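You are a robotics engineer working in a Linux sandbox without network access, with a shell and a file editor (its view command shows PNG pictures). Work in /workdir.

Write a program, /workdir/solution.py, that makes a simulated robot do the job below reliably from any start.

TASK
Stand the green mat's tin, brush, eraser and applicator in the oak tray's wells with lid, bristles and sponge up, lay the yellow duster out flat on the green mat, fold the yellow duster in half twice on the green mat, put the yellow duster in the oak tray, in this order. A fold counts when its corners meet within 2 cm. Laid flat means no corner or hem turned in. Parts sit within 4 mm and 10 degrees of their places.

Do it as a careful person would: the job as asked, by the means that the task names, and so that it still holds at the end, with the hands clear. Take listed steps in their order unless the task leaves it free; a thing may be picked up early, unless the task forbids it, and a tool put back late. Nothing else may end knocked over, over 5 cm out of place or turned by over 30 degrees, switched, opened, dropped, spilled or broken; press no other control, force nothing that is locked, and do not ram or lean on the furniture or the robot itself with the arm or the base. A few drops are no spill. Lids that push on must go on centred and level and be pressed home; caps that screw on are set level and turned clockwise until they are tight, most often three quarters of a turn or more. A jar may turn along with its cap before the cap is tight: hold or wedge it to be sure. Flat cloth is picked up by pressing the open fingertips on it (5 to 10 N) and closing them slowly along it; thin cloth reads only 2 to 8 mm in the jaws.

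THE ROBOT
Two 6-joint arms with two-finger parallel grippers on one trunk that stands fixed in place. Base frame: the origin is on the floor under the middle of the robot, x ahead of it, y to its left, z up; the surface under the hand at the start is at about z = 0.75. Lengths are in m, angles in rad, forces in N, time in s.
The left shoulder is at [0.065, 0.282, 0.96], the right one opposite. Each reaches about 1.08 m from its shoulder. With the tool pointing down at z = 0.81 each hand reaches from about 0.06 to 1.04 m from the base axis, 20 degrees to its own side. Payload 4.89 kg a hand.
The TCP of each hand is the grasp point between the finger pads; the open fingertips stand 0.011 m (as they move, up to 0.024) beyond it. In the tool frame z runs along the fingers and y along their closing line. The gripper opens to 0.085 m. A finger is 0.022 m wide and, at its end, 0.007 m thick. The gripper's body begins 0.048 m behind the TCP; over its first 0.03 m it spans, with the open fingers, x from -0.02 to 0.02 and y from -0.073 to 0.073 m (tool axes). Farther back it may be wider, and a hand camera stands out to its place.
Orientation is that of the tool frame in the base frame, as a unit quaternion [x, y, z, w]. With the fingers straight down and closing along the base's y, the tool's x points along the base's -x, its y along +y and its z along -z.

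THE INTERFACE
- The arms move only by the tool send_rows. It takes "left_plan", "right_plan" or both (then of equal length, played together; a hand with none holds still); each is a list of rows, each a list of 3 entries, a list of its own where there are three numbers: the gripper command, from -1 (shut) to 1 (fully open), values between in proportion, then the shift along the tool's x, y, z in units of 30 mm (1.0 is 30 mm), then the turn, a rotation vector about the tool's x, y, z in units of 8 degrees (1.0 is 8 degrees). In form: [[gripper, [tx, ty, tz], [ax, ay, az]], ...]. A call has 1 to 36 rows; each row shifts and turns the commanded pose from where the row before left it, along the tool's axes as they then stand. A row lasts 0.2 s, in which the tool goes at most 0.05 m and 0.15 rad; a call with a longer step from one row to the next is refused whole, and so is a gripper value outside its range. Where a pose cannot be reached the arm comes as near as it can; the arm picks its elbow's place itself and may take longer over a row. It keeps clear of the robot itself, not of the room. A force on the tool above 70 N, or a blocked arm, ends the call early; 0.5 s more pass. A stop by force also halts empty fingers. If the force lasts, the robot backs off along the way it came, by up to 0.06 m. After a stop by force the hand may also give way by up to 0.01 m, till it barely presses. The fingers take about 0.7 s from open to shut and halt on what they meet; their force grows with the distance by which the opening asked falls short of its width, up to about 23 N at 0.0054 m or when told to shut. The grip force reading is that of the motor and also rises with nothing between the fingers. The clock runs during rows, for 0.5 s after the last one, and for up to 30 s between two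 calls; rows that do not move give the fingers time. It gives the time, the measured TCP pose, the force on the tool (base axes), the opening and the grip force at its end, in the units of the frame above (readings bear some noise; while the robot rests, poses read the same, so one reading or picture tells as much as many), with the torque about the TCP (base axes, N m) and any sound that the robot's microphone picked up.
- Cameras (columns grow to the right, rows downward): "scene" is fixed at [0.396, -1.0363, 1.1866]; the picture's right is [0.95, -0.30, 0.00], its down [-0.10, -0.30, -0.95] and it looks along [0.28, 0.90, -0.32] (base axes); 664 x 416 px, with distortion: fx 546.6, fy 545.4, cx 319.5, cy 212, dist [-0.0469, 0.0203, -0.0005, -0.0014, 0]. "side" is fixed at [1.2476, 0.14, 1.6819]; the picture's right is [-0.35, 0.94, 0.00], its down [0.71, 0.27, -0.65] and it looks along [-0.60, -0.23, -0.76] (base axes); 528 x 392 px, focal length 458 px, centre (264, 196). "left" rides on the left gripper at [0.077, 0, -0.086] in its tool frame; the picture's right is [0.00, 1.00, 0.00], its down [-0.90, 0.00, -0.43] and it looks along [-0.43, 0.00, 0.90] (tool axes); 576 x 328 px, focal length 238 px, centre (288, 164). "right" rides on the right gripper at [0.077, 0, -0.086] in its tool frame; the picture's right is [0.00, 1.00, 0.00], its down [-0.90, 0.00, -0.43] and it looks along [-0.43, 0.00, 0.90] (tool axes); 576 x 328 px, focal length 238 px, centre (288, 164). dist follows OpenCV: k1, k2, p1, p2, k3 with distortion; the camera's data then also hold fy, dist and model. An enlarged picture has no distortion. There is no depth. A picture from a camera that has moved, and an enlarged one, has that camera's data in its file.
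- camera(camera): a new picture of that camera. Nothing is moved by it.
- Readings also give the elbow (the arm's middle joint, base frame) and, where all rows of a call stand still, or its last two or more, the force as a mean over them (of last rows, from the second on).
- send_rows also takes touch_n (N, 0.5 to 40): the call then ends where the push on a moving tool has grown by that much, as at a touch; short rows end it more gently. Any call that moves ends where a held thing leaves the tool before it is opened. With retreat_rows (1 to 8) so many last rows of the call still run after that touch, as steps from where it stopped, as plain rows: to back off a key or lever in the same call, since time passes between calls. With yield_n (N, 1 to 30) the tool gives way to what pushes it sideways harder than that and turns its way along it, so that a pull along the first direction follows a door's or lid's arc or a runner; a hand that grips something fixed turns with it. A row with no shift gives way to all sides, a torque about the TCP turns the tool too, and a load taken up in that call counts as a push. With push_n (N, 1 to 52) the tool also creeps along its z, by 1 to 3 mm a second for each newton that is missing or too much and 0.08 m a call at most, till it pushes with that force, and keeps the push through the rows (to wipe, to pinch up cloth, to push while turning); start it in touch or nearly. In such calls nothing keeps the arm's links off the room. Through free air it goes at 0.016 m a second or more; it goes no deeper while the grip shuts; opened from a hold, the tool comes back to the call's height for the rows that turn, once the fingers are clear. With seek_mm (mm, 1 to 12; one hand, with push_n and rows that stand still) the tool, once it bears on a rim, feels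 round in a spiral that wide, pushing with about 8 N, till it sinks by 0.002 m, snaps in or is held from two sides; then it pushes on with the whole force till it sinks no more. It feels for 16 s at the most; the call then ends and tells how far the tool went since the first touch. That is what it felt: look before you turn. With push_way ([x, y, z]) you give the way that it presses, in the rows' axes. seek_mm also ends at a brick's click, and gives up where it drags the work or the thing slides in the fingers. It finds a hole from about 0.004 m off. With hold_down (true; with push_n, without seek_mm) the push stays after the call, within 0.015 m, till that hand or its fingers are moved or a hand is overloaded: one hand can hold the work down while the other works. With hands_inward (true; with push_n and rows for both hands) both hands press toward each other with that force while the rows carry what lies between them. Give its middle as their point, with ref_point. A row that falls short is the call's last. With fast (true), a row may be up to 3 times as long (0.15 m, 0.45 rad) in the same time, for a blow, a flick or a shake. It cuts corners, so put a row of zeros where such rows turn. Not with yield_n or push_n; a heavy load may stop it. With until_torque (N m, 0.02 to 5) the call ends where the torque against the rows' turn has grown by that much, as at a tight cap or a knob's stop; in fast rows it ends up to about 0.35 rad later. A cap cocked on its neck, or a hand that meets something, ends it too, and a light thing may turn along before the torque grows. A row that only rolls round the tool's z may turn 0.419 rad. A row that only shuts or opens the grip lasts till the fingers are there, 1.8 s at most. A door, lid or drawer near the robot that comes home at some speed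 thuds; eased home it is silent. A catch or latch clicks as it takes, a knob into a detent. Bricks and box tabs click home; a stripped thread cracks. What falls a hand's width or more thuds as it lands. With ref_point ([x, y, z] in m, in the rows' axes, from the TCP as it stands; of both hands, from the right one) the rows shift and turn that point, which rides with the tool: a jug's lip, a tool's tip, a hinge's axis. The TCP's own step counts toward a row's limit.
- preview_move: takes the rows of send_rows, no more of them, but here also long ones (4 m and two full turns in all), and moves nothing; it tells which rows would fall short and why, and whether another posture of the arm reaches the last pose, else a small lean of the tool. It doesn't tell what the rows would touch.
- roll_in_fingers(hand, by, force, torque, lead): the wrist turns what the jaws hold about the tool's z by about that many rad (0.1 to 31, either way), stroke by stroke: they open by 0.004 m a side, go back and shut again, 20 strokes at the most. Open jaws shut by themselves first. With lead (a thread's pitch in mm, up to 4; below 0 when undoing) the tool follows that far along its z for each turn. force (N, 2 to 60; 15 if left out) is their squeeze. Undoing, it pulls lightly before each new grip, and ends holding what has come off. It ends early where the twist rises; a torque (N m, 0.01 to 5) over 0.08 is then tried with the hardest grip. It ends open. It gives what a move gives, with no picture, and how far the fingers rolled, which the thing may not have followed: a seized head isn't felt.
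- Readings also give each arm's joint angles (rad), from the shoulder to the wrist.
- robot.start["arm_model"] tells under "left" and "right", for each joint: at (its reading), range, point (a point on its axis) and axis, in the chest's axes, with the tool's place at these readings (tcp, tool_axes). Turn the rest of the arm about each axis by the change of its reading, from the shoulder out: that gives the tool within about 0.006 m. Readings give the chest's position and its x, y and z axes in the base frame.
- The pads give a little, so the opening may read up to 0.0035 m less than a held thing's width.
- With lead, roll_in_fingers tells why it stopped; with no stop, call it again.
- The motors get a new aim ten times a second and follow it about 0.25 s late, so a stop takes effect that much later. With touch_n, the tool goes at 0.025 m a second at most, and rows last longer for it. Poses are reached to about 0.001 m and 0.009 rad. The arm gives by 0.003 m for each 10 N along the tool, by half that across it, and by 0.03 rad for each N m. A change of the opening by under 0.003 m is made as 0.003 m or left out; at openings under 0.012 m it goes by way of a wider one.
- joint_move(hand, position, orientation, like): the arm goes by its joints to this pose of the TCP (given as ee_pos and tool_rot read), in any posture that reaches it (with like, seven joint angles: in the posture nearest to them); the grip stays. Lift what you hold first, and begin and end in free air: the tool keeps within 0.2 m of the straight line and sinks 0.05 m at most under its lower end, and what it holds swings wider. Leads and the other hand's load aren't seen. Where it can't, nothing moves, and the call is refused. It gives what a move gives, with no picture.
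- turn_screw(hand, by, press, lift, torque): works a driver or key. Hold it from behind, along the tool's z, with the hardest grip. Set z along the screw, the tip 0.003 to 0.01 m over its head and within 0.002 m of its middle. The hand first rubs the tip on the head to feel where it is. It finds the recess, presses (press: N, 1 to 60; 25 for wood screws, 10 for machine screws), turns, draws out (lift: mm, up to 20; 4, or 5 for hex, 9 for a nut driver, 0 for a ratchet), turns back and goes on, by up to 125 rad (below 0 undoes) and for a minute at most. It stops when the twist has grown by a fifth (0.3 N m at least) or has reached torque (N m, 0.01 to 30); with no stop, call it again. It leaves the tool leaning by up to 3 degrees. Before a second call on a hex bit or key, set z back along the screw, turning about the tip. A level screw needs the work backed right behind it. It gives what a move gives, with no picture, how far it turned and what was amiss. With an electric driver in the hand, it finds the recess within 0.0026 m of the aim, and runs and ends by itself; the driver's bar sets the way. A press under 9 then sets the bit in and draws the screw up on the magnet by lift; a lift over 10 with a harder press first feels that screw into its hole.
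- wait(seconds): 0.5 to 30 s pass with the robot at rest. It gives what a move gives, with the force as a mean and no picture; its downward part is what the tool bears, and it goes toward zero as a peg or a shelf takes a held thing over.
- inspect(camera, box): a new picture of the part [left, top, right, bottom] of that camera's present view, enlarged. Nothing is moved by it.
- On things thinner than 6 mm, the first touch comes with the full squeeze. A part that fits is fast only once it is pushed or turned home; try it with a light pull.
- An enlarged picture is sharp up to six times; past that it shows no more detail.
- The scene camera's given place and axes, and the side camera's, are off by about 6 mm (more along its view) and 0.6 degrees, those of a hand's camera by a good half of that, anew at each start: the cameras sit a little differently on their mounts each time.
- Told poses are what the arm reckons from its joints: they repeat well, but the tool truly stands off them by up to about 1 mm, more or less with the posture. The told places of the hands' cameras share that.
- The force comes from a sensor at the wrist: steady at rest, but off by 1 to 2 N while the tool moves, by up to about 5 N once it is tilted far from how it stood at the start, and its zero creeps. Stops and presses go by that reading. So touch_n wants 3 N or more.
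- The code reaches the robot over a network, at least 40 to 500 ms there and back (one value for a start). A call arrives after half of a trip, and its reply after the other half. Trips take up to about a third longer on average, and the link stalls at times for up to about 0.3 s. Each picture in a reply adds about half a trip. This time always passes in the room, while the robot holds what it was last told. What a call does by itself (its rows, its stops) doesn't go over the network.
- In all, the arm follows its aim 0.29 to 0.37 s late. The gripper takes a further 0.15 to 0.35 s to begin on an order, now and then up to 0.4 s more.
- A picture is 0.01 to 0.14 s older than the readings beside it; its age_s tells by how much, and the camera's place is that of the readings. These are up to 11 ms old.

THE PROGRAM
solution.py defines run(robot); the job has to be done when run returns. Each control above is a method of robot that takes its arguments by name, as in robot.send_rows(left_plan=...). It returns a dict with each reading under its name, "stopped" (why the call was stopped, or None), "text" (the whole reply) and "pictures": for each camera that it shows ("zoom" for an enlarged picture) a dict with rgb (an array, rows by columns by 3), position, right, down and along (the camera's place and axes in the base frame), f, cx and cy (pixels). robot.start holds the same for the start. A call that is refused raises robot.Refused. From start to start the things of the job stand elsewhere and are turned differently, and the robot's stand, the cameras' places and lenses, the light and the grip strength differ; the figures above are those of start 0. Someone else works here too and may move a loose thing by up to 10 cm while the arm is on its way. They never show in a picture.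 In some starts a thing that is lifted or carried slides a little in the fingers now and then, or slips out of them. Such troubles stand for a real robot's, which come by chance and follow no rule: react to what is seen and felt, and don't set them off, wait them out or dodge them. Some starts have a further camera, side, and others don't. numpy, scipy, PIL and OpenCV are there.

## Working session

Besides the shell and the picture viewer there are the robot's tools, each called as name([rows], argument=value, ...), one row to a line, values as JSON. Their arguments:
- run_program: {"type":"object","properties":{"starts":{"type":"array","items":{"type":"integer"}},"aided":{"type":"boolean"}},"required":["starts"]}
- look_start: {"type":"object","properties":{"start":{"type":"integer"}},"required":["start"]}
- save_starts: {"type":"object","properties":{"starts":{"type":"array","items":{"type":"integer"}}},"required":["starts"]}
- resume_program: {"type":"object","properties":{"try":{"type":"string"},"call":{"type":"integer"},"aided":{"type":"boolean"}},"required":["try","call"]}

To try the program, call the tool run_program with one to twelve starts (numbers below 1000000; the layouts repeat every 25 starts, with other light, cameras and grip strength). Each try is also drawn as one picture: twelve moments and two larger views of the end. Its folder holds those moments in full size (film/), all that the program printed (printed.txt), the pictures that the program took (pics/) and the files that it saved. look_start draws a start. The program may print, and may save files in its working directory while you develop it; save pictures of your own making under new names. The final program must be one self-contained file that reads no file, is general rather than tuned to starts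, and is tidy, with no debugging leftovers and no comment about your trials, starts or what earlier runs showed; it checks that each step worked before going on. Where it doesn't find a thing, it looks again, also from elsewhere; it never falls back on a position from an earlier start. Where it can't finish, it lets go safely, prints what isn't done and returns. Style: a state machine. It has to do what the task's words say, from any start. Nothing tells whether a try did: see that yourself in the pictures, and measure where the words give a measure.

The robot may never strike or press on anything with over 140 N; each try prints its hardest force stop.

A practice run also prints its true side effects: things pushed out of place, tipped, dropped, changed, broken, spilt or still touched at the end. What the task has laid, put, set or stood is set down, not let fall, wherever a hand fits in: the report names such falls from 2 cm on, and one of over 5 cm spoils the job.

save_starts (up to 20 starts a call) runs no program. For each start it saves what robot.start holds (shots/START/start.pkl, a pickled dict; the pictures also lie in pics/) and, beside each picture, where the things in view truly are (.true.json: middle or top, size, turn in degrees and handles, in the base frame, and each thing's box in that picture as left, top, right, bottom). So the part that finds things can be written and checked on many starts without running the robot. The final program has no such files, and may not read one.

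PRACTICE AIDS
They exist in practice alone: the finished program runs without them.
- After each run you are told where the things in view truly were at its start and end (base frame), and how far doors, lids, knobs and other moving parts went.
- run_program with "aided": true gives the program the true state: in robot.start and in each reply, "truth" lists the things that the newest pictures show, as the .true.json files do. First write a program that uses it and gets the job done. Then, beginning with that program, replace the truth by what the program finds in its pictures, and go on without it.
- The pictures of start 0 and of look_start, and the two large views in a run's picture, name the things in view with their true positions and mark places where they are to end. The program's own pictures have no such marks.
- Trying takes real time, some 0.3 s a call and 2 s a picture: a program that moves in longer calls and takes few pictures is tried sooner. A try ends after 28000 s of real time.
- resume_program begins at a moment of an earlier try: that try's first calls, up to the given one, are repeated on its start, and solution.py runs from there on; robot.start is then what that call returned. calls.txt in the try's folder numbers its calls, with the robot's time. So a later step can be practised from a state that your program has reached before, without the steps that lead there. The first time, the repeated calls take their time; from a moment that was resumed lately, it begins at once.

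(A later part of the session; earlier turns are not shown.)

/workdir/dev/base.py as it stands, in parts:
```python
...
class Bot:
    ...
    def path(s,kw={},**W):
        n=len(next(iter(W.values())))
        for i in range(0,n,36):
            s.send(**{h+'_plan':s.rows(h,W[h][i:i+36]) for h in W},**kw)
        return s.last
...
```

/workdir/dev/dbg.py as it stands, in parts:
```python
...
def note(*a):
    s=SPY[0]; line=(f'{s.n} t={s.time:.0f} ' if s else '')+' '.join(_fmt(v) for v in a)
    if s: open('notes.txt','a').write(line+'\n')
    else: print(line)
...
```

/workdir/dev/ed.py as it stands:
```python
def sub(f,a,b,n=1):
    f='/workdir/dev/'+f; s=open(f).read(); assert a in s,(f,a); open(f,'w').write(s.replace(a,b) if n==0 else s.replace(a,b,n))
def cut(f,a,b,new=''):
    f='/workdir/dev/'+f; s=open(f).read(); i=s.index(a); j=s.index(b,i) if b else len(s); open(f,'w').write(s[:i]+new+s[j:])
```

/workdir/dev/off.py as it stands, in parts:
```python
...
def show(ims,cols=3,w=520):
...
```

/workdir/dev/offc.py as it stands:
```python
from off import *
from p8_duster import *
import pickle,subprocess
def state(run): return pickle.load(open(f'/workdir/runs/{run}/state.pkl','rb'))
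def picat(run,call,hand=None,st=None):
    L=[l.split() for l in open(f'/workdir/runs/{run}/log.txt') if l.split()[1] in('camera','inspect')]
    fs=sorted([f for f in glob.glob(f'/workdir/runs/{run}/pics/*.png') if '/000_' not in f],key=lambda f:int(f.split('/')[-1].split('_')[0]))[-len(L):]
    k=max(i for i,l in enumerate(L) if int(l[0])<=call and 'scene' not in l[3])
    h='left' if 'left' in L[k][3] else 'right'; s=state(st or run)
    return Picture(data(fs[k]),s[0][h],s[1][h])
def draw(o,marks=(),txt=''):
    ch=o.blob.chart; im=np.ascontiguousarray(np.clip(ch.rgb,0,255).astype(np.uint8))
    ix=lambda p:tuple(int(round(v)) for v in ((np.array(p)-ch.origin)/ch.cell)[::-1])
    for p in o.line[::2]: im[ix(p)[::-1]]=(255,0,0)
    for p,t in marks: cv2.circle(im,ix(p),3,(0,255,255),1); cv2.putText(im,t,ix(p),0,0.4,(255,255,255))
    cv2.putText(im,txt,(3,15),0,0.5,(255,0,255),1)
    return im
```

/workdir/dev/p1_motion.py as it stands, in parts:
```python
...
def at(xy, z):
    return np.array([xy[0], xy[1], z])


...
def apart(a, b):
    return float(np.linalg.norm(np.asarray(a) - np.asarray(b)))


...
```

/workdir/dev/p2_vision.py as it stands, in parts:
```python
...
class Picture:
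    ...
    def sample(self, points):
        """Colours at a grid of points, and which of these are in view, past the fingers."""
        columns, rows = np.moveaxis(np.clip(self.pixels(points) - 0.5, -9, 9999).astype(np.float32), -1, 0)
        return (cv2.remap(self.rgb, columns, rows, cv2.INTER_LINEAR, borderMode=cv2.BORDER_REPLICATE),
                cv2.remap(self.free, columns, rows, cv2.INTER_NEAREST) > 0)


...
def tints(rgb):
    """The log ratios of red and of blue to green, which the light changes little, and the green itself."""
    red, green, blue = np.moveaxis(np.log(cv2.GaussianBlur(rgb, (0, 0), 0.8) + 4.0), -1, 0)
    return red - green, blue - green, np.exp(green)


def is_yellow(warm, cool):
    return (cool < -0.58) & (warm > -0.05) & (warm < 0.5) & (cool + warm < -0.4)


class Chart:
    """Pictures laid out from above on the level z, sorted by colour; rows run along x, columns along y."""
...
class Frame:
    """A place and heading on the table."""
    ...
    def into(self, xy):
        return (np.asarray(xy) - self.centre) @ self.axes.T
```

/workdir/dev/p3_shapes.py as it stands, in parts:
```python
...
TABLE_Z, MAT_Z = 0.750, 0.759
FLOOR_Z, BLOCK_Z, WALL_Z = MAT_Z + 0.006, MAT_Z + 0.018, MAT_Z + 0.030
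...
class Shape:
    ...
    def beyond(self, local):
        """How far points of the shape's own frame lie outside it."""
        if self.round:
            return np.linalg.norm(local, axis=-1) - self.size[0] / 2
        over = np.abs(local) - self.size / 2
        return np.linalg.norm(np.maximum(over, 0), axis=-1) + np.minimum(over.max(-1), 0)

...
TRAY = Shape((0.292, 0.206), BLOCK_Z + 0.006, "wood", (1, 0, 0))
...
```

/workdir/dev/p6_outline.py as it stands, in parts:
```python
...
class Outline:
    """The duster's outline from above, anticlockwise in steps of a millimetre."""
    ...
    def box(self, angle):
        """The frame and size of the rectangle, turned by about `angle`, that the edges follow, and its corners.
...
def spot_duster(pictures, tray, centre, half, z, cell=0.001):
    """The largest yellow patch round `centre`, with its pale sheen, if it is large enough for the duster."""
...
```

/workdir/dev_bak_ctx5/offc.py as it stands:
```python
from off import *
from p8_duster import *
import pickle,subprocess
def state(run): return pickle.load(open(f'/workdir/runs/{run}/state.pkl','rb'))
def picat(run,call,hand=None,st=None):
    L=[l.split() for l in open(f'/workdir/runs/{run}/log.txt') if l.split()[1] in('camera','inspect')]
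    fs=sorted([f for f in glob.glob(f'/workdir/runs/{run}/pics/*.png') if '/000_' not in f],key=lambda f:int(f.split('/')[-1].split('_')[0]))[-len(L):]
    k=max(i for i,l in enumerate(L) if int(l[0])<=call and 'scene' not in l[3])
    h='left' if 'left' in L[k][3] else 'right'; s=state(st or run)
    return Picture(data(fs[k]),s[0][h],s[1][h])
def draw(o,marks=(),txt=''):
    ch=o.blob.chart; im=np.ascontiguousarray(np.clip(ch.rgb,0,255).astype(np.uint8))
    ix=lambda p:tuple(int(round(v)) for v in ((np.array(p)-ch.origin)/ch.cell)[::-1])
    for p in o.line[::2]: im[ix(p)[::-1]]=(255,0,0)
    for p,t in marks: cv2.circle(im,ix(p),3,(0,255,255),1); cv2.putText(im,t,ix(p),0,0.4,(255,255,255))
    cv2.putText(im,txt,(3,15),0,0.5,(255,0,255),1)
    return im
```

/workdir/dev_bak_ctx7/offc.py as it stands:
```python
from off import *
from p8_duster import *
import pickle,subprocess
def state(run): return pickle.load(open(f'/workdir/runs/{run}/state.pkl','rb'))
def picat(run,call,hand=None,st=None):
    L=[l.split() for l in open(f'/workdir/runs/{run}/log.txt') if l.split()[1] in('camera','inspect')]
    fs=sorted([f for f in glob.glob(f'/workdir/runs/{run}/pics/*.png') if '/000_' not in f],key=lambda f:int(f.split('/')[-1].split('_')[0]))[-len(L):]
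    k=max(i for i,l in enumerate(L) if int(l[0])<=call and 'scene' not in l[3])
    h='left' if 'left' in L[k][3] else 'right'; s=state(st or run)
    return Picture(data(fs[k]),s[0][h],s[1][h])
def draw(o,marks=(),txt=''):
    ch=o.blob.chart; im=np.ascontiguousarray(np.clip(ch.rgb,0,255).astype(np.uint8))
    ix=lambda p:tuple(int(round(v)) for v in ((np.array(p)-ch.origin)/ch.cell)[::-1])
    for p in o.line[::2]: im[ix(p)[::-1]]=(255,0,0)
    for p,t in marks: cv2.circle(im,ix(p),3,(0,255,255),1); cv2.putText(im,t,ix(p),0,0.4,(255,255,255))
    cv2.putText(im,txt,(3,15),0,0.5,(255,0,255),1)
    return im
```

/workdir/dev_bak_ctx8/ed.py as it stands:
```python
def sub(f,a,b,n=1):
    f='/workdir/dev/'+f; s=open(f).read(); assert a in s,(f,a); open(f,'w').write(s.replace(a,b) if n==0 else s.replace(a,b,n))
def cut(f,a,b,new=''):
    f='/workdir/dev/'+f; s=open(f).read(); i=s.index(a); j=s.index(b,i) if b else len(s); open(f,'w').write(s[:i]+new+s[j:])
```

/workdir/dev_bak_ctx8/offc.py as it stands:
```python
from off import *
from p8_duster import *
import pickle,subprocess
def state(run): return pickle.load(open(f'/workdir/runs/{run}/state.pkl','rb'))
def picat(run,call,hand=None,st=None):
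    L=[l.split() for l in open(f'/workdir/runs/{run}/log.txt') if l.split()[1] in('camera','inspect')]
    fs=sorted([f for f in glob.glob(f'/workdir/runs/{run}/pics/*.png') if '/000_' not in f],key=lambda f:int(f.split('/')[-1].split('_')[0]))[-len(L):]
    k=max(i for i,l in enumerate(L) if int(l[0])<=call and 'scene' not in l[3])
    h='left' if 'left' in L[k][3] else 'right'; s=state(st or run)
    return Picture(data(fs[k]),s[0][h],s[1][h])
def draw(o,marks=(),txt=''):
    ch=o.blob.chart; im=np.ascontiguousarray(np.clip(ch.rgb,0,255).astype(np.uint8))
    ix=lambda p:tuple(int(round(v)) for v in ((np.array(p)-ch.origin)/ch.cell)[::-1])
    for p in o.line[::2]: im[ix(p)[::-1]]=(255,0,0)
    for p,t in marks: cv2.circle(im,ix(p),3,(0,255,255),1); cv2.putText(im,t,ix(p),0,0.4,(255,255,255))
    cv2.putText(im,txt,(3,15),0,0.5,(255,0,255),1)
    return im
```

```bash
cd /workdir/dev; nproc; free -g | head -2; cat > stackset.py <<'EOF'
"""all (run, call, corners) where a hand zoom precedes a TRUTH line with the four corners close together"""
import glob,re,json,os,numpy as np
def cases(lo=55):
    out=[]
    for f in sorted(glob.glob('/workdir/runs/0*/notes.txt')):
        run=f.split('/')[-2]
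        if int(run[:3])<lo or not os.path.exists(f'/workdir/runs/{run}/state.pkl'): continue
        L=[l.split() for l in open(f'/workdir/runs/{run}/log.txt')]
        for l in open(f):
            m=re.match(r'(\d+) t=\S+\s+TRUTH (\S+) (\[\[.*\]\])',l)
            if not m: continue
            C=np.array(json.loads(m[3].replace(' ',',')))/1000; n=int(m[1])
            if np.ptp(C,axis=0).max()>0.07: continue
            prev=[x for x in L if int(x[0])==n-1]
            if prev and prev[0][1]=='inspect' and 'scene' not in prev[0][3]: out.append((run,n-1,m[2],C))
    return out
if __name__=='__main__':
    for r,n,t,C in cases(): print(r,n,t,np.round(C[:,:2]*1000).astype(int).tolist())
EOF
python3 stackset.py
```

```text
2
               total        used        free      shared  buff/cache   available
Mem:               3           0           3           0           0           3
055_start20 30 stack [[631, -436], [635, -442], [634, -441], [640, -436]]
055_start20 39 patted [[630, -437], [635, -442], [634, -441], [639, -438]]
055_start20 64 tray [[990, -104], [993, -100], [940, -112], [993, -65]]
056_start20 26 tray [[940, -97], [973, -59], [979, -39], [924, -106]]
057_start20 23 tray [[999, -72], [980, -74], [950, -79], [995, -56]]
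058_start20 27 tray [[978, -103], [983, -104], [983, -102], [981, -85]]
059_start20 27 tray [[988, -91], [994, -92], [993, -91], [990, -72]]
060_start20 27 tray [[981, -96], [986, -97], [987, -95], [983, -77]]
061_start20 27 tray [[969, -99], [975, -99], [974, -100], [976, -75]]
062_start20 20 tray [[979, -92], [984, -93], [984, -91], [982, -74]]
062_start20 37 after [[974, -113], [978, -114], [979, -113], [980, -95]]
063_start20 21 tray [[978, -103], [983, -104], [983, -102], [985, -69]]
063_start20 38 after [[974, -122], [980, -122], [980, -121], [986, -91]]
070_start1 724 box [[674, -194], [687, -193], [676, -191], [673, -193]]
070_start1 734 box [[674, -194], [677, -191], [675, -191], [673, -195]]
070_start1 753 box [[1009, 48], [1011, 69], [1006, 57], [1011, 54]]
070_start15 706 box [[669, -268], [667, -271], [669, -265], [678, -265]]
070_start15 716 box [[662, -267], [661, -271], [668, -265], [678, -265]]
070_start15 735 box [[1046, 24], [1052, 25], [1052, 21], [1050, 25]]
071_start12 406 taut [[618, -258], [632, -257], [614, -263], [618, -257]]
071_start12 410 box [[618, -258], [632, -257], [614, -263], [618, -257]]
071_start12 430 box [[995, 15], [985, 45], [1002, 15], [1000, 18]]
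071_start19 293 taut [[667, -246], [667, -254], [670, -247], [673, -253]]
071_start19 303 taut [[664, -245], [663, -253], [665, -246], [673, -253]]
071_start19 307 box [[664, -245], [663, -253], [665, -246], [673, -253]]
071_start19 327 box [[1049, 18], [1052, 19], [1052, 40], [1052, 18]]
071_start6 302 taut [[539, -336], [569, -362], [564, -358], [562, -368]]
071_start6 309 box [[539, -336], [569, -362], [564, -358], [562, -368]]
071_start6 329 box [[922, -108], [944, -69], [948, -66], [949, -84]]
071_start7 338 taut [[566, -199], [571, -208], [575, -206], [574, -210]]
071_start7 348 taut [[565, -199], [566, -208], [569, -205], [574, -210]]
071_start7 358 taut [[564, -198], [560, -208], [563, -205], [574, -210]]
071_start7 362 box [[564, -198], [560, -208], [563, -205], [574, -210]]
071_start7 382 box [[899, 35], [905, 32], [922, 63], [907, 38]]
074_start20 18 tray [[979, -93], [984, -93], [984, -91], [985, -57]]
074_start20 38 end [[968, -122], [972, -121], [975, -119], [978, -108]]
075_start20 26 box [[971, -112], [975, -114], [974, -114], [970, -74]]
076_start20 17 tray [[980, -94], [985, -94], [985, -92], [983, -59]]
076_start20 59 end [[980, -94], [985, -94], [985, -92], [983, -59]]
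077_start20 32 end [[977, -99], [982, -99], [983, -97], [983, -72]]
078_start20 19 end [[988, -118], [992, -118], [992, -116], [992, -85]]
079_start20 60 end [[973, -151], [978, -148], [978, -142], [983, -118]]
```

```bash
cd /workdir/dev; cat > /tmp/v1.py <<'EOF'
from offc import *
from stackset import cases
import sys
sel=[('058_start20',27),('063_start20',21),('070_start1',724),('070_start1',753),('070_start15',716),('070_start15',735),('071_start12',410),('071_start12',430),('071_start19',307),('071_start19',327),('071_start7',362),('071_start7',382)]
ims=[]
for r,n,t,C in cases():
    if (r,n) not in sel: continue
    p=picat(r,n); c=C[:,:2].mean(0); z=C[:,2].mean()
    ch=Chart([p],c,0.05,z,0.0003)
    g=np.log(ch.rgb[...,:2].mean(-1)+8); hp=g-cv2.GaussianBlur(g,(0,0),12)
    im=np.ascontiguousarray(np.clip(ch.rgb,0,255).astype(np.uint8)); 
    im2=np.ascontiguousarray(np.dstack([np.clip(128+hp*900,0,255).astype(np.uint8)]*3))
    for q in C:
        ix=tuple(int(round(v)) for v in ((q[:2]-ch.origin)/ch.cell)[::-1]); cv2.circle(im,ix,3,(255,0,0),1)
    cv2.putText(im,f'{r[:3]}/{r[9:]} {n}',(3,15),0,0.5,(255,0,255),1)
    ims+= [im,im2]
    print(r,n,p.rgb.shape,p.f,np.round(np.linalg.norm(p.position-at(c,z))/p.f*1000,2),'mm/px', np.round(C[:,2]*1000,1))
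show(ims,6,300)
EOF
PYTHONPATH=. python3 /tmp/v1.py
```

```text
Traceback (most recent call last):
  File "/tmp/v1.py", line 1, in <module>
    from offc import *
  File "/workdir/dev/offc.py", line 1, in <module>
    from off import *
  File "/workdir/dev/off.py", line 1, in <module>
    import json,cv2,numpy as np,glob,sys,time
ModuleNotFoundError: No module named 'cv2'
```

View /tmp/m.png

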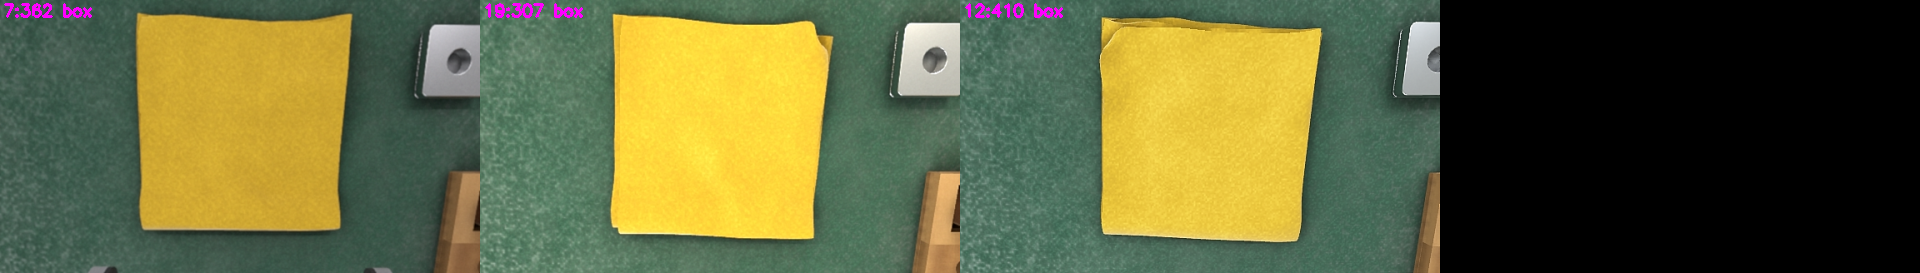

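```bash
cd /workdir/dev; echo $PYTHONPATH; cat > /usr/local/bin/py 2>/dev/null <<'EOF' || echo nowrite
#!/bin/bash
cd /workdir/dev; PYTHONPATH=/workdir/dev:$PYTHONPATH exec python3 "$@"
EOF
cat > /workdir/dev/py <<'EOF'
#!/bin/bash
cd /workdir/dev; PYTHONPATH=/workdir/dev:$PYTHONPATH exec python3 "$@"
EOF
chmod +x /workdir/dev/py; rm -f /usr/local/bin/py 2>/dev/null; ./py /tmp/v1.py
```

```text
nowrite
058_start20 27 (328, 576, 3) 399.3 0.84 mm/px [771. 767. 766. 775.]
063_start20 21 (328, 576, 3) 401.1 0.84 mm/px [772. 767. 766. 772.]
070_start1 724 (328, 576, 3) 409.5 0.73 mm/px [760. 769. 765. 760.]
070_start1 753 (328, 576, 3) 401.6 0.74 mm/px [766. 773. 769. 766.]
070_start15 716 (328, 576, 3) 412.4 0.67 mm/px [769. 760. 760. 759.]
070_start15 735 (328, 576, 3) 408.8 0.78 mm/px [785. 770. 769. 767.]
071_start12 410 (328, 576, 3) 413.8 0.65 mm/px [770. 767. 760. 767.]
071_start12 430 (328, 576, 3) 402.8 0.74 mm/px [777. 770. 765. 773.]
071_start19 307 (328, 576, 3) 411.2 0.66 mm/px [760. 765. 768. 760.]
071_start19 327 (328, 576, 3) 408.8 0.75 mm/px [767. 776. 779. 765.]
071_start7 362 (328, 576, 3) 409.5 0.68 mm/px [760. 761. 763. 760.]
071_start7 382 (328, 576, 3) 403.1 0.74 mm/px [766. 770. 771. 766.]bash: /usr/local/bin/py: No such file or directory
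```

View /tmp/m.png

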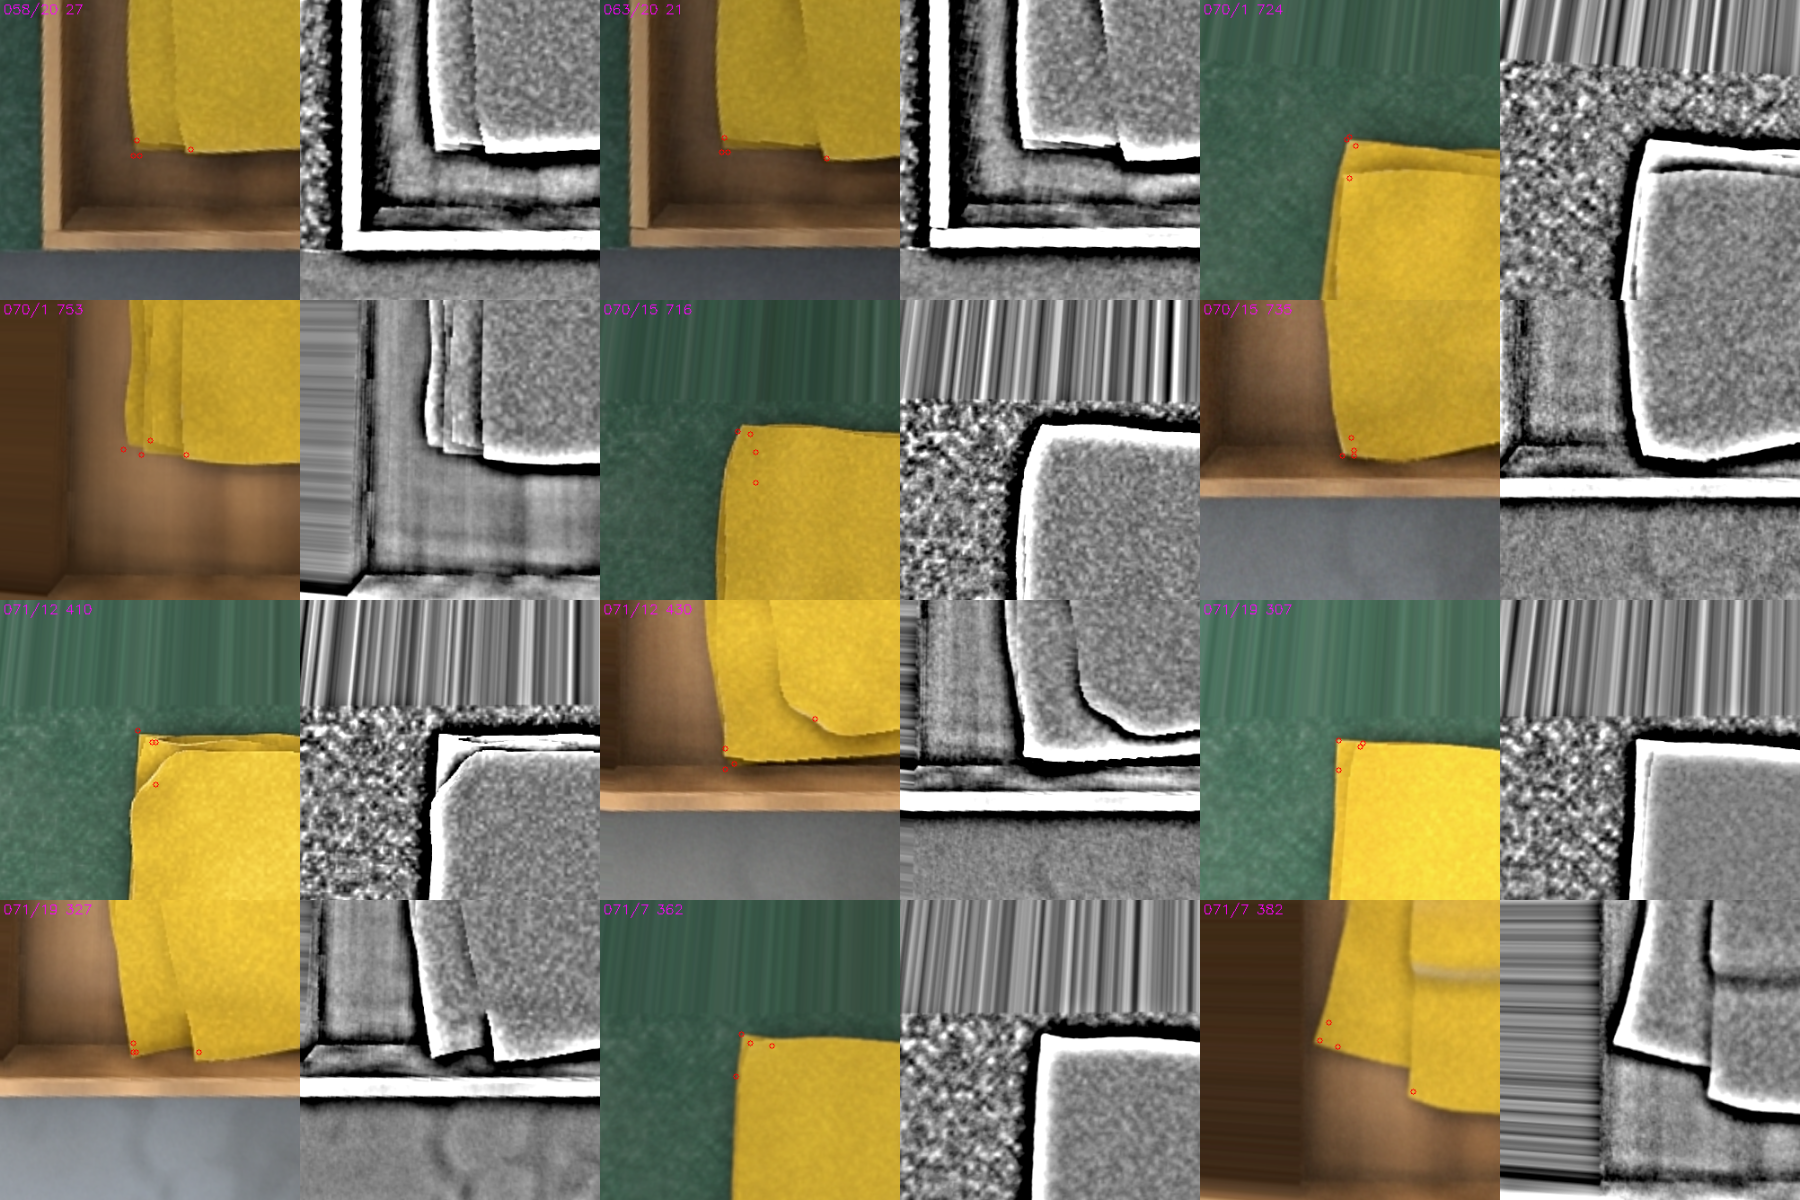

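```bash
cd /workdir/dev; cat >> p6_outline.py <<'EOF'


def top_edge(picture, corner, inward, aside):
    """How far `inward` of a stack's corner the last edge of a layer runs, and its slope; zeros if there is none.

    Such an edge shows as a sharp step from the shade on the layer below up to the light on the layer itself.
    """
    depths, runs, found = np.arange(-0.006, 0.06, 0.0003), np.arange(0.012, 0.046, 0.001)[:, None], [(0.0, 0.0)]
    slopes, steps = np.linspace(-0.4, 0.4, 33), []
    for slope in slopes:
        rgb, _ = picture.sample(corner + (depths + slope * (runs - runs.mean()))[..., None] * at(inward, 0) + runs[..., None] * at(aside, 0))
        shade = np.log(rgb[..., 1] + 8)
        cloth = ndimage.minimum_filter1d(is_yellow(*tints(rgb)[:2]), 17, axis=1)
        sharp, soft = (ndimage.gaussian_filter1d(shade, width, axis=1, order=1) for width in (1.7, 5.0))
        steps.append(np.percentile((sharp - soft) * cloth, 35, axis=0))
    best = np.max(steps, 0)
    peaks = np.flatnonzero((best == ndimage.maximum_filter1d(best, 9)) & (best > 0.001))  # dbg
    note("steps", [(round(depths[k] * 1000), round(float(best[k]) * 1e4)) for k in peaks])  # dbg
    for k in np.flatnonzero((best == ndimage.maximum_filter1d(best, 9)) & (best > 0.002)):
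        slope = slopes[np.argmax([step[k] for step in steps])]
        found.append((depths[k] - slope * runs.mean(), slope))
    return found[-1]
EOF
cat > /tmp/v2.py <<'EOF'
from offc import *
import p6_outline,dbg
p6_outline.note=dbg.note
from stackset import cases
for r,n,t,C in cases(58):
    p=picat(r,n); c=C[:,:2].mean(0); z=C[:,2].mean(); st=state(r); tray=Frame(*st[4])
    intray=TRAY.beyond(tray.into(c))<0.01
    z=(FLOOR_Z if intray else MAT_Z)+0.004
    ctr=c+((-0.07,0.07) if intray else (0.07,0.07))
    b=spot_duster([p],tray,ctr,0.19,z); o=Outline(b); f,size,cs=o.box(math.pi/2 if intray else 0.0)
    k=f.out(cs[0]); k2=f.out(-size/2)
    print(r,n,t,'size',np.round(size*1000),'corner',np.round((cs[0]+size/2)*1000),'truth',np.round((f.into(C[np.argsort(C[:,2]),:2])-cs[0])*1000).astype(int).tolist())
    a=top_edge(p,at(k,z),f.axes[0],f.axes[1]); bb=top_edge(p,at(k,z),f.axes[1],f.axes[0])
    print('     ->',np.round(np.array([a[0],bb[0]])*1000),'spread',round(max(apart(u,v) for u in C for v in C)*1000))
EOF
./py /tmp/v2.py 2>&1 | awk '/^steps/{printf "   %s", substr($0,6); next}{print}' | cut -c1-220
```

```text
058_start20 27 tray size [144. 148.] corner [2. 3.] truth [[1, -3], [-1, -3], [0, 2], [18, -1]]
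    [[4 18] [13 100] [22 11] [27 17] [30 22] [32 27] [38 25] [48 15] [52 14] [55 13] [58 13]]    [[7 18] [11 15] [13 14] [18 20] [21 18] [25 14] [28 12] [34 17] [36 16] [38 15] [44 17] [48 18] [52 12] [55 16] [59 15]]   
059_start20 27 tray size [148. 148.] corner [2. 2.] truth [[-2, -2], [-1, -1], [0, 4], [18, 0]]
    [[11 12] [15 103] [29 11] [33 20] [34 14] [39 26] [45 12] [49 17] [52 13] [56 13] [59 15]]    [[5 14] [9 23] [12 16] [19 20] [22 16] [24 22] [26 17] [30 13] [33 11] [37 14] [43 14] [47 11] [49 28] [53 20] [58 12]]   
060_start20 27 tray size [145. 148.] corner [3. 2.] truth [[-2, -1], [0, -2], [-1, 4], [18, 1]]
    [[4 11] [6 11] [13 51] [24 18] [26 13] [32 13] [36 12] [38 18] [40 13] [43 11] [45 11] [48 15] [51 11]]    [[9 15] [15 21] [20 11] [23 22] [30 20] [34 11] [37 23] [39 11] [43 12] [46 15] [48 17] [50 15] [54 15] [56 1
061_start20 27 tray size [151. 149.] corner [2. 5.] truth [[-1, -3], [-2, -2], [-1, 3], [23, -3]]
    [[13 19] [16 14] [19 60] [36 28] [38 16] [40 14] [43 15] [53 14]]    [[4 16] [7 19] [9 12] [12 19] [19 14] [23 14] [34 17] [36 20] [38 25] [39 13] [43 15] [50 13] [53 10] [55 10] [58 13] [59 20]]     -> [39. 69.] spr
062_start20 20 tray size [144. 149.] corner [1. 4.] truth [[1, -3], [-1, -3], [0, 2], [18, -1]]
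    [[6 12] [14 127] [18 15] [27 19] [31 14] [32 11] [38 25] [41 10] [48 14] [51 10] [54 19] [58 18]]    [[4 16] [7 18] [10 11] [13 17] [17 16] [22 15] [28 12] [32 18] [38 11] [42 13] [44 11] [48 26] [52 12] [55 10] [57 
062_start20 37 after size [145. 150.] corner [1. 3.] truth [[0, -2], [-1, -1], [0, 3], [18, -1]]
    [[7 15] [9 15] [13 117] [24 12] [27 11] [30 26] [32 17] [38 20] [45 14] [48 14] [52 14] [56 13] [58 14] [59 11]]    [[8 19] [12 11] [13 11] [19 15] [21 11] [26 14] [28 12] [33 12] [37 19] [45 15] [49 19] [55 15] [59 
063_start20 21 tray size [155. 149.] corner [0. 7.] truth [[0, -2], [-2, -2], [0, 3], [33, -6]]
    [[5 12] [13 14] [16 25] [19 14] [29 59] [36 12] [38 19] [40 11] [42 11] [45 26] [48 12] [53 11]]    [[5 20] [8 14] [12 16] [13 21] [18 18] [21 11] [25 15] [27 14] [28 22] [31 12] [36 22] [41 21] [44 10] [46 22] [51 1
063_start20 38 after size [153. 151.] corner [1. 6.] truth [[0, -1], [-1, -1], [-2, 5], [30, -5]]
    [[4 35] [7 12] [10 19] [12 18] [16 26] [19 10] [25 55] [31 17] [39 14] [42 20] [45 20] [49 21] [55 17] [59 18]]    [[1 40] [4 17] [5 27] [7 15] [10 11] [12 10] [15 22] [19 14] [23 15] [30 15] [37 22] [40 26] [42 11] 
070_start1 724 box size [150. 149.] corner [2. 6.] truth [[-1, -1], [-2, 0], [1, 2], [12, 1]]
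    [[7 351] [17 17] [22 17] [24 10] [29 11] [33 11] [35 10] [37 15] [41 14] [47 13] [53 16] [56 13] [59 15]]    [[-2 216] [6 10] [10 17] [16 11] [25 16] [26 12] [29 11] [40 12] [59 15]]     -> [ 9. -1.] spread 17
070_start1 734 box size [149. 149.] corner [2. 4.] truth [[-1, 0], [-2, -1], [0, 4], [2, 4]]
    [[9 11] [21 13] [29 13] [34 25] [46 11] [49 13] [53 13]]    [[0 263] [13 13] [16 16] [22 11] [25 15] [28 16] [32 12] [34 12] [42 11] [45 13] [49 12] [56 15]]     -> [35. -1.] spread 10
070_start1 753 box size [150. 149.] corner [2. 6.] truth [[-3, -3], [3, -4], [6, 1], [18, -4]]
    [[4 164] [9 14] [16 237] [24 18] [48 11] [55 11]]    [[-6 424] [4 15] [13 16] [18 11] [23 15] [43 10] [50 12] [54 10] [56 19] [59 10]]     -> [16. -4.] spread 22
070_start15 706 box size [152. 153.] corner [5. 6.] truth [[0, -1], [11, 6], [2, 5], [2, 2]]
    [[-6 542] [-2 100] [9 17] [12 14] [17 14] [21 15] [24 18] [26 18] [29 22] [31 11] [37 16] [41 21] [45 16] [47 11] [51 17] [55 14] [58 12]]    [[-5 342] [0 16] [5 13] [7 14] [14 13] [19 12] [20 12] [25 13] [26 15] [28
070_start15 716 box size [151. 154.] corner [1. 7.] truth [[18, 5], [1, -2], [8, 4], [2, 2]]
    [[10 15] [19 12] [27 22] [30 15] [31 12] [34 12] [38 11] [42 15] [52 17] [55 22]]    [[-5 317] [0 11] [5 13] [11 14] [20 15] [37 10] [40 18] [43 11] [52 11] [55 16] [57 36]]     -> [64. 58.] spread 19
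070_start15 735 box size [143. 150.] corner [2. 4.] truth [[3, 4], [-1, 3], [3, 2], [2, 8]]
    [[6 16] [18 17] [21 18] [27 14] [29 16] [32 20] [37 14] [40 13] [46 10] [51 12] [55 13] [56 12]]    [[23 18] [29 11] [34 12] [44 14] [52 10] [59 13]]     -> [21.  0.] spread 18
071_start12 406 taut size [150. 148.] corner [3. 1.] truth [[-2, 0], [16, 7], [2, 7], [2, 6]]
    [[3 439] [13 14] [19 14] [22 13] [32 15] [35 25] [39 13] [48 23] [50 26] [54 15]]    [[6 13] [9 13] [12 15] [16 14] [19 24] [22 11] [25 10] [27 21] [29 14] [32 12] [36 16] [40 10] [46 18] [52 12] [53 10] [56 19] [59 
071_start12 410 box size [150. 148.] corner [3. 2.] truth [[-1, -1], [16, 6], [2, 6], [2, 5]]
    [[3 429] [13 12] [19 19] [22 14] [25 12] [32 17] [36 24] [38 16] [48 23] [51 20] [55 16]]    [[5 10] [9 11] [11 11] [16 16] [17 13] [24 15] [26 18] [28 11] [31 11] [35 18] [53 11] [55 20] [58 12]]     -> [50. 53.] sp
071_start12 430 box size [149. 147.] corner [3. 4.] truth [[-2, -1], [30, 12], [2, 0], [-1, 6]]
    [[4 17] [20 59] [35 26] [39 14] [45 10] [47 11] [55 19] [58 10]]    [[6 13] [8 30] [21 15] [26 19] [29 16] [31 12] [34 13] [36 15] [40 19] [44 14] [46 11] [48 16] [51 15] [54 12] [55 15] [58 18]]     -> [35. 17.] spr
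071_start19 293 taut size [152. 150.] corner [3. 2.] truth [[-1, 8], [5, 1], [-1, 0], [2, 7]]
    [[13 10] [29 12] [40 10] [43 20] [51 12] [58 11]]    [[4 139] [6 12] [10 10] [15 13] [22 10] [26 10] [35 11] [41 11] [46 12]]     -> [0. 4.] spread 11
071_start19 303 taut size [150. 150.] corner [1. 2.] truth [[1, 7], [10, 0], [0, -1], [2, 6]]
    [[9 15] [12 12] [14 11] [19 12] [37 11] [39 13] [42 10] [44 18] [48 11] [53 16]]    [[3 135] [21 10] [45 13] [47 12] [52 14] [59 11]]     -> [0. 4.] spread 13
071_start19 307 box size [151. 150.] corner [2. 2.] truth [[0, 8], [9, 0], [-1, 0], [1, 7]]
    [[20 11] [28 15] [32 16] [39 11] [43 21] [47 12] [50 17] [58 12]]    [[4 115] [25 19] [46 15] [48 14]]     -> [35.  4.] spread 13
071_start19 327 box size [146. 152.] corner [0. 6.] truth [[1, 2], [2, 5], [2, 2], [23, -1]]
    [[9 14] [11 10] [18 65] [22 12] [24 11] [26 10] [28 13] [31 15] [33 15] [36 14] [40 10] [43 15] [48 16] [55 12] [57 11]]    [[-6 158] [7 18] [10 19] [13 11] [18 11] [40 15] [47 10] [51 17] [56 13] [60 12]]     -> [21
071_start6 302 taut size [158. 154.] corner [17. -4.] truth [[-25, 31], [-1, 0], [6, 6], [1, 10]]
    [[0 165] [58 15]]    [[6 53] [49 11]]     -> [2. 6.] spread 40
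071_start6 309 box size [158. 154.] corner [18. -4.] truth [[-25, 31], [-1, -1], [6, 6], [0, 9]]
    [[-1 145] [8 11] [13 12] [59 11]]    [[6 90] [37 12] [44 12] [56 10] [59 12]]     -> [0. 6.] spread 40
071_start6 329 box size [158. 154.] corner [16.  0.] truth [[-23, 27], [-1, -2], [14, 2], [17, -3]]
    [[4 16] [15 140] [23 12] [30 15] [46 13] [59 12]]    [[8 11] [21 10] [28 11] [34 15] [57 21]]     -> [16. 55.] spread 50
071_start7 338 taut size [153. 150.] corner [5. 4.] truth [[-6, 8], [2, -2], [-1, 0], [3, 2]]
    [[-5 384] [1 241] [11 10] [13 11] [15 12] [17 17] [30 12] [38 13] [41 14] [46 15] [52 16] [55 15]]    [[10 16] [29 10] [33 10] [42 12] [47 11]]     -> [3. 0.] spread 14
071_start7 348 taut size [151. 150.] corner [1. 4.] truth [[-2, 8], [7, -3], [-1, -1], [2, 2]]
    [[12 12] [14 20] [16 11] [17 10] [20 12] [24 17] [27 11] [37 11] [52 14] [54 14] [58 10]]    [[11 17] [32 11] [49 13]]     -> [4. 0.] spread 14
071_start7 358 taut size [150. 150.] corner [-0.  4.] truth [[2, 9], [12, -3], [-2, -1], [1, 2]]
    [[16 14] [17 14] [36 12] [41 11] [45 15] [52 10] [54 12]]    [[13 10] [31 10] [43 13] [49 12]]     -> [0. 0.] spread 16
071_start7 362 box size [151. 150.] corner [0. 4.] truth [[2, 9], [12, -3], [-2, -1], [1, 2]]
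    [[13 11] [15 16] [17 12] [26 13] [30 12] [39 13] [41 16] [45 17] [53 13]]    [[22 10] [41 12] [43 17] [47 12]]     -> [0. 0.] spread 16
071_start7 382 box size [153. 154.] corner [-4. 12.] truth [[3, 7], [8, 0], [1, 1], [34, -12]]
    [[19 11] [28 78] [40 12] [48 12] [53 11] [57 10]]    [[4 10] [9 13] [17 11] [21 19] [49 13] [59 28]]     -> [33. 53.] spread 37
074_start20 18 tray size [158. 149.] corner [-0.  7.] truth [[1, -2], [-1, -2], [-1, 3], [35, -5]]
    [[12 20] [16 15] [20 16] [30 156] [39 12] [40 11] [46 23] [49 27] [54 12] [59 10]]    [[2 10] [4 25] [12 16] [15 13] [19 12] [21 17] [27 26] [30 16] [34 13] [36 18] [46 17] [47 13] [49 11] [53 13] [59 14]]     -> [46
074_start20 38 end size [144. 152.] corner [8. 4.] truth [[3, 8], [6, 5], [1, 12], [17, 4]]
    [[6 42] [10 49] [12 30] [17 14] [20 24] [24 29] [25 19] [31 18] [33 18] [40 11] [47 15] [49 16] [57 17] [59 10]]    [[7 13] [9 18] [12 18] [18 17] [23 20] [28 18] [31 15] [32 16] [34 16] [39 13] [43 17] [49 18] [53 1
075_start20 26 box size [151. 149.] corner [0. 6.] truth [[-2, -2], [-2, -1], [0, 2], [38, 3]]
    [[7 14] [9 18] [15 18] [17 24] [19 15] [21 12] [23 11] [32 10] [34 106] [43 10] [47 14] [52 12] [58 12]]    [[4 28] [8 11] [14 10] [17 17] [21 28] [26 13] [30 14] [34 12] [38 19] [43 29] [46 14] [50 31] [53 13] [55 1
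076_start20 17 tray size [156. 148.] corner [-0.  6.] truth [[1, -2], [-1, -2], [-1, 3], [34, -2]]
    [[12 25] [13 12] [16 17] [19 17] [30 134] [33 18] [38 17] [40 13] [43 18] [46 29] [48 29] [50 16] [54 17]]    [[5 15] [9 10] [11 23] [15 13] [18 17] [21 15] [28 28] [37 17] [40 16] [44 18] [46 14] [52 23] [55 15]]   
076_start20 59 end size [155. 148.] corner [0. 5.] truth [[0, -1], [-2, -1], [-2, 4], [33, -1]]
    [[12 17] [16 21] [17 18] [25 11] [29 153] [33 11] [38 17] [43 15] [46 24] [48 23] [53 22]]    [[5 11] [10 15] [11 22] [13 11] [16 23] [22 24] [28 22] [32 17] [40 16] [52 22] [58 13]]     -> [56. 56.] spread 35
077_start20 32 end size [151. 149.] corner [1. 5.] truth [[1, -3], [-1, -2], [-1, 3], [26, -3]]
    [[7 13] [12 21] [16 20] [21 73] [32 12] [37 24] [40 18] [43 12] [45 21] [51 10] [55 13] [58 16]]    [[4 19] [7 11] [12 14] [13 13] [18 11] [21 12] [23 17] [29 12] [34 10] [38 16] [40 12] [43 14] [46 15] [49 16] [55 1
078_start20 19 end size [151. 150.] corner [-2.  6.] truth [[3, -2], [1, -2], [1, 2], [34, -5]]
    [[6 23] [9 23] [13 22] [17 17] [28 71] [33 17] [37 14] [39 15] [42 17] [44 18] [47 25] [53 11]]    [[2 24] [4 14] [9 11] [12 16] [22 22] [25 14] [31 16] [35 26] [39 21] [42 25] [48 17] [51 14] [53 14] [57 21]]     ->
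079_start20 60 end size [130. 153.] corner [-0.  1.] truth [[120, 9], [119, 3], [114, 0], [125, 33]]
    [[-4 13] [-1 23] [3 15] [9 18] [12 12] [15 17] [23 15] [27 27] [30 10] [32 14] [34 11] [39 14] [42 25] [44 12] [46 16] [52 14] [55 11] [57 19]]    [[11 14] [15 14] [18 23] [20 15] [25 17] [28 13] [30 13] [32 13] [36 
```

```bash
cd /workdir/dev; cat > /tmp/ed1.py <<'EOF'
from ed import *
cut('p6_outline.py','def top_edge(',None,'''def top_edge(picture, corner, inward, aside):
    """How far `inward` of a stack's corner the edge of its top layer runs; zero if it hides those below.

    Such an edge shows as a sharp step from the shade on the layer below up to the light on the layer itself.
    """
    depths, runs = np.arange(0.0, 0.06, 0.0003), np.arange(-0.017, 0.017, 0.001)[:, None]
    slopes, steps = np.linspace(-0.4, 0.4, 33), []
    for slope in slopes:
        rgb, seen = picture.sample(corner + (depths + slope * runs)[..., None] * at(inward, 0) + (0.029 + runs)[..., None] * at(aside, 0))
        cloth = ndimage.minimum_filter1d(seen & is_yellow(*tints(rgb)[:2]), 17, axis=1)
        sharp, soft = (ndimage.gaussian_filter1d(np.log(rgb[..., 1] + 8), width, axis=1, order=1) for width in (1.7, 5.0))
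        steps.append(np.percentile((sharp - soft) * cloth, 35, axis=0))
    best = np.max(steps, 0)
    edges = np.flatnonzero((best == ndimage.maximum_filter1d(best, 9)) & (best > 0.0042))
    note("steps", [(round(depths[k] * 1000), round(float(best[k]) * 1e4)) for k in np.flatnonzero((best == ndimage.maximum_filter1d(best, 9)) & (best > 0.003))])  # dbg
    if not edges.size:
        return 0.0
    return max(0.0, depths[edges[-1]] - 0.025 * slopes[np.argmax(steps, 0)[edges[-1]]])


def loose_corner(outline, picture, stack, size):
    """How far the top layer of a stack falls short of its near right corner, and how far the corners there are apart."""
    local = stack.into(outline.line) + size / 2
    near = local[(local < 0.045).all(1)]
    outer = near.min(0)
    corner = at(stack.out(outer - size / 2), outline.blob.chart.z + 0.002)
    short = np.array([top_edge(picture, corner, *axes) for axes in (stack.axes, stack.axes[::-1])])
    notch = np.linalg.norm(near - outer, axis=1).min()
    note("loose", short * 1000, notch * 1000, size * 1000)  # dbg
    return short, max(float(np.linalg.norm(short)), 1.5 * notch)
''')
EOF
./py /tmp/ed1.py; cat > /tmp/v2.py <<'EOF'
from offc import *
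import p6_outline,dbg
p6_outline.note=lambda *a:None
from stackset import cases
for r,n,t,C in cases(58):
    p=picat(r,n); c=C[:,:2].mean(0); z=C[:,2].mean(); st=state(r); tray=Frame(*st[4])
    intray=TRAY.beyond(tray.into(c))<0.01
    z=(FLOOR_Z if intray else MAT_Z)+0.002
    ctr=c+((-0.07,0.07) if intray else (0.07,0.07))
    b=spot_duster([p],tray,ctr,0.19,z); o=Outline(b); f,size,cs=o.box(math.pi/2 if intray else 0.0)
    t0=time.time(); s,e=loose_corner(o,p,f,size)
    print(r[:3],r[9:],n,np.round(s*1000).astype(int),round(e*1000),'true',round(max(apart(u[:2],v[:2]) for u in C for v in C)*1000),round(max(apart(u,v) for u in C for v in C)*1000),end=' | ')
print(time.time()-t0)
EOF
./py /tmp/v2.py 2>&1
```

```text
058 20 27 [17  0] 17 true 19 21 | 059 20 27 [18  0] 18 true 20 22 | 060 20 27 [17  0] 17 true 20 22 | 061 20 27 [23  0] 23 true 25 26 | 062 20 20 [17  0] 17 true 19 21 | 062 20 37 [17  0] 17 true 19 20 | 063 20 21 [0 0] 13 true 35 35 | 063 20 38 [0 0] 13 true 33 33 | 070 1 724 [11  5] 12 true 14 17 | 070 1 734 [0 3] 6 true 6 10 | 070 1 753 [20  0] 20 true 21 22 | 070 15 706 [6 0] 14 true 13 14 | 070 15 716 [0 0] 11 true 18 19 | 070 15 735 [0 0] 9 true 7 18 | 071 12 406 [9 0] 9 true 19 20 | 071 12 410 [8 0] 8 true 19 20 | 071 12 430 [24  0] 24 true 34 35 | 071 19 293 [0 6] 6 true 9 11 | 071 19 303 [0 5] 5 true 12 13 | 071 19 307 [0 5] 5 true 12 13 | 071 19 327 [24  0] 24 true 22 26 | 071 6 302 [26  0] 36 true 40 40 | 071 6 309 [27  0] 37 true 40 40 | 071 6 329 [39  0] 39 true 49 50 | 071 7 338 [9 0] 10 true 14 14 | 071 7 348 [0 0] 5 true 14 14 | 071 7 358 [0 0] 4 true 16 16 | 071 7 362 [0 0] 5 true 16 16 | 071 7 382 [35  0] 35 true 36 37 | 074 20 18 [35  0] 35 true 36 36 | 074 20 38 [16  0] 16 true 17 29 | 075 20 26 [39  0] 39 true 40 41 | 076 20 17 [34  0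] 34 true 35 35 | 076 20 59 [33  0] 33 true 35 35 | 077 20 32 [25  0] 25 true 28 28 | 078 20 19 [0 0] 13 true 33 33 | 079 20 60 [0 0] 1 true 34 39 | 0.0550839900970459
```

```bash
cd /workdir/dev; cat > /tmp/v3.py <<'EOF'
from offc import *
ims=[]
for r in ('071_start0','071_start23','071_start6','071_start7','071_start12','071_start19'):
    for l in open(f'/workdir/runs/{r}/notes.txt'):
        w=l.split()
        if w[2]=='resting':
            p=picat(r,int(w[0])); im=np.ascontiguousarray(np.clip(p.rgb,0,255).astype(np.uint8)); cv2.putText(im,f'{r[9:]} {w[0]}',(3,20),0,0.7,(255,0,255),2); ims.append(im); print(r,l.strip())
        if w[2]=='TRUTH' and w[3]=='hover': print('   ',l[l.index('[['):l.index(']]')+2])
show(ims,3,576)
EOF
./py /tmp/v3.py
```

```text
    [[516 -294 760] [599 -322 854] [599 -318 856] [526 -305 760]]
071_start0 301 t=533 resting [0.5294 -0.2422] [0.5239 -0.1581] [0 0] [-6.103 84.08] 0.08431
    [[558 -416 761] [642 -420 858] [640 -416 864] [572 -432 760]]
071_start23 283 t=530 resting [0.5745 -0.345] [0.5606 -0.2854] [0 0] [-13.93 59.64] 0.06125
    [[546 -348 760] [643 -371 851] [639 -367 859] [562 -368 760]]
071_start6 292 t=660 resting [0.5649 -0.366] [0.5553 -0.2206] [-6.564 -73.96] [-16.19 71.41] 0.1457
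    [[566 -199 762] [643 -220 857] [643 -218 859] [574 -209 760]]
071_start7 331 t=704 resting [0.5673 -0.2002] [0.5718 -0.06437] [-8.33 -56.79] [-4.4 79.1] 0.136
    [[698 -272 858] [706 -262 852] [614 -263 760] [618 -257 767]]
071_start12 399 t=808 resting [0.6164 -0.2588] [0.6243 -0.1156] [-14.07 -62.77] [-6.216 80.36] 0.1433
    [[667 -246 760] [739 -279 857] [740 -269 860] [673 -253 760]]
071_start19 286 t=602 resting [0.6675 -0.2447] [0.6753 -0.1076] [-7.951 -49.68] [-0.1913 87.42] 0.1373
```

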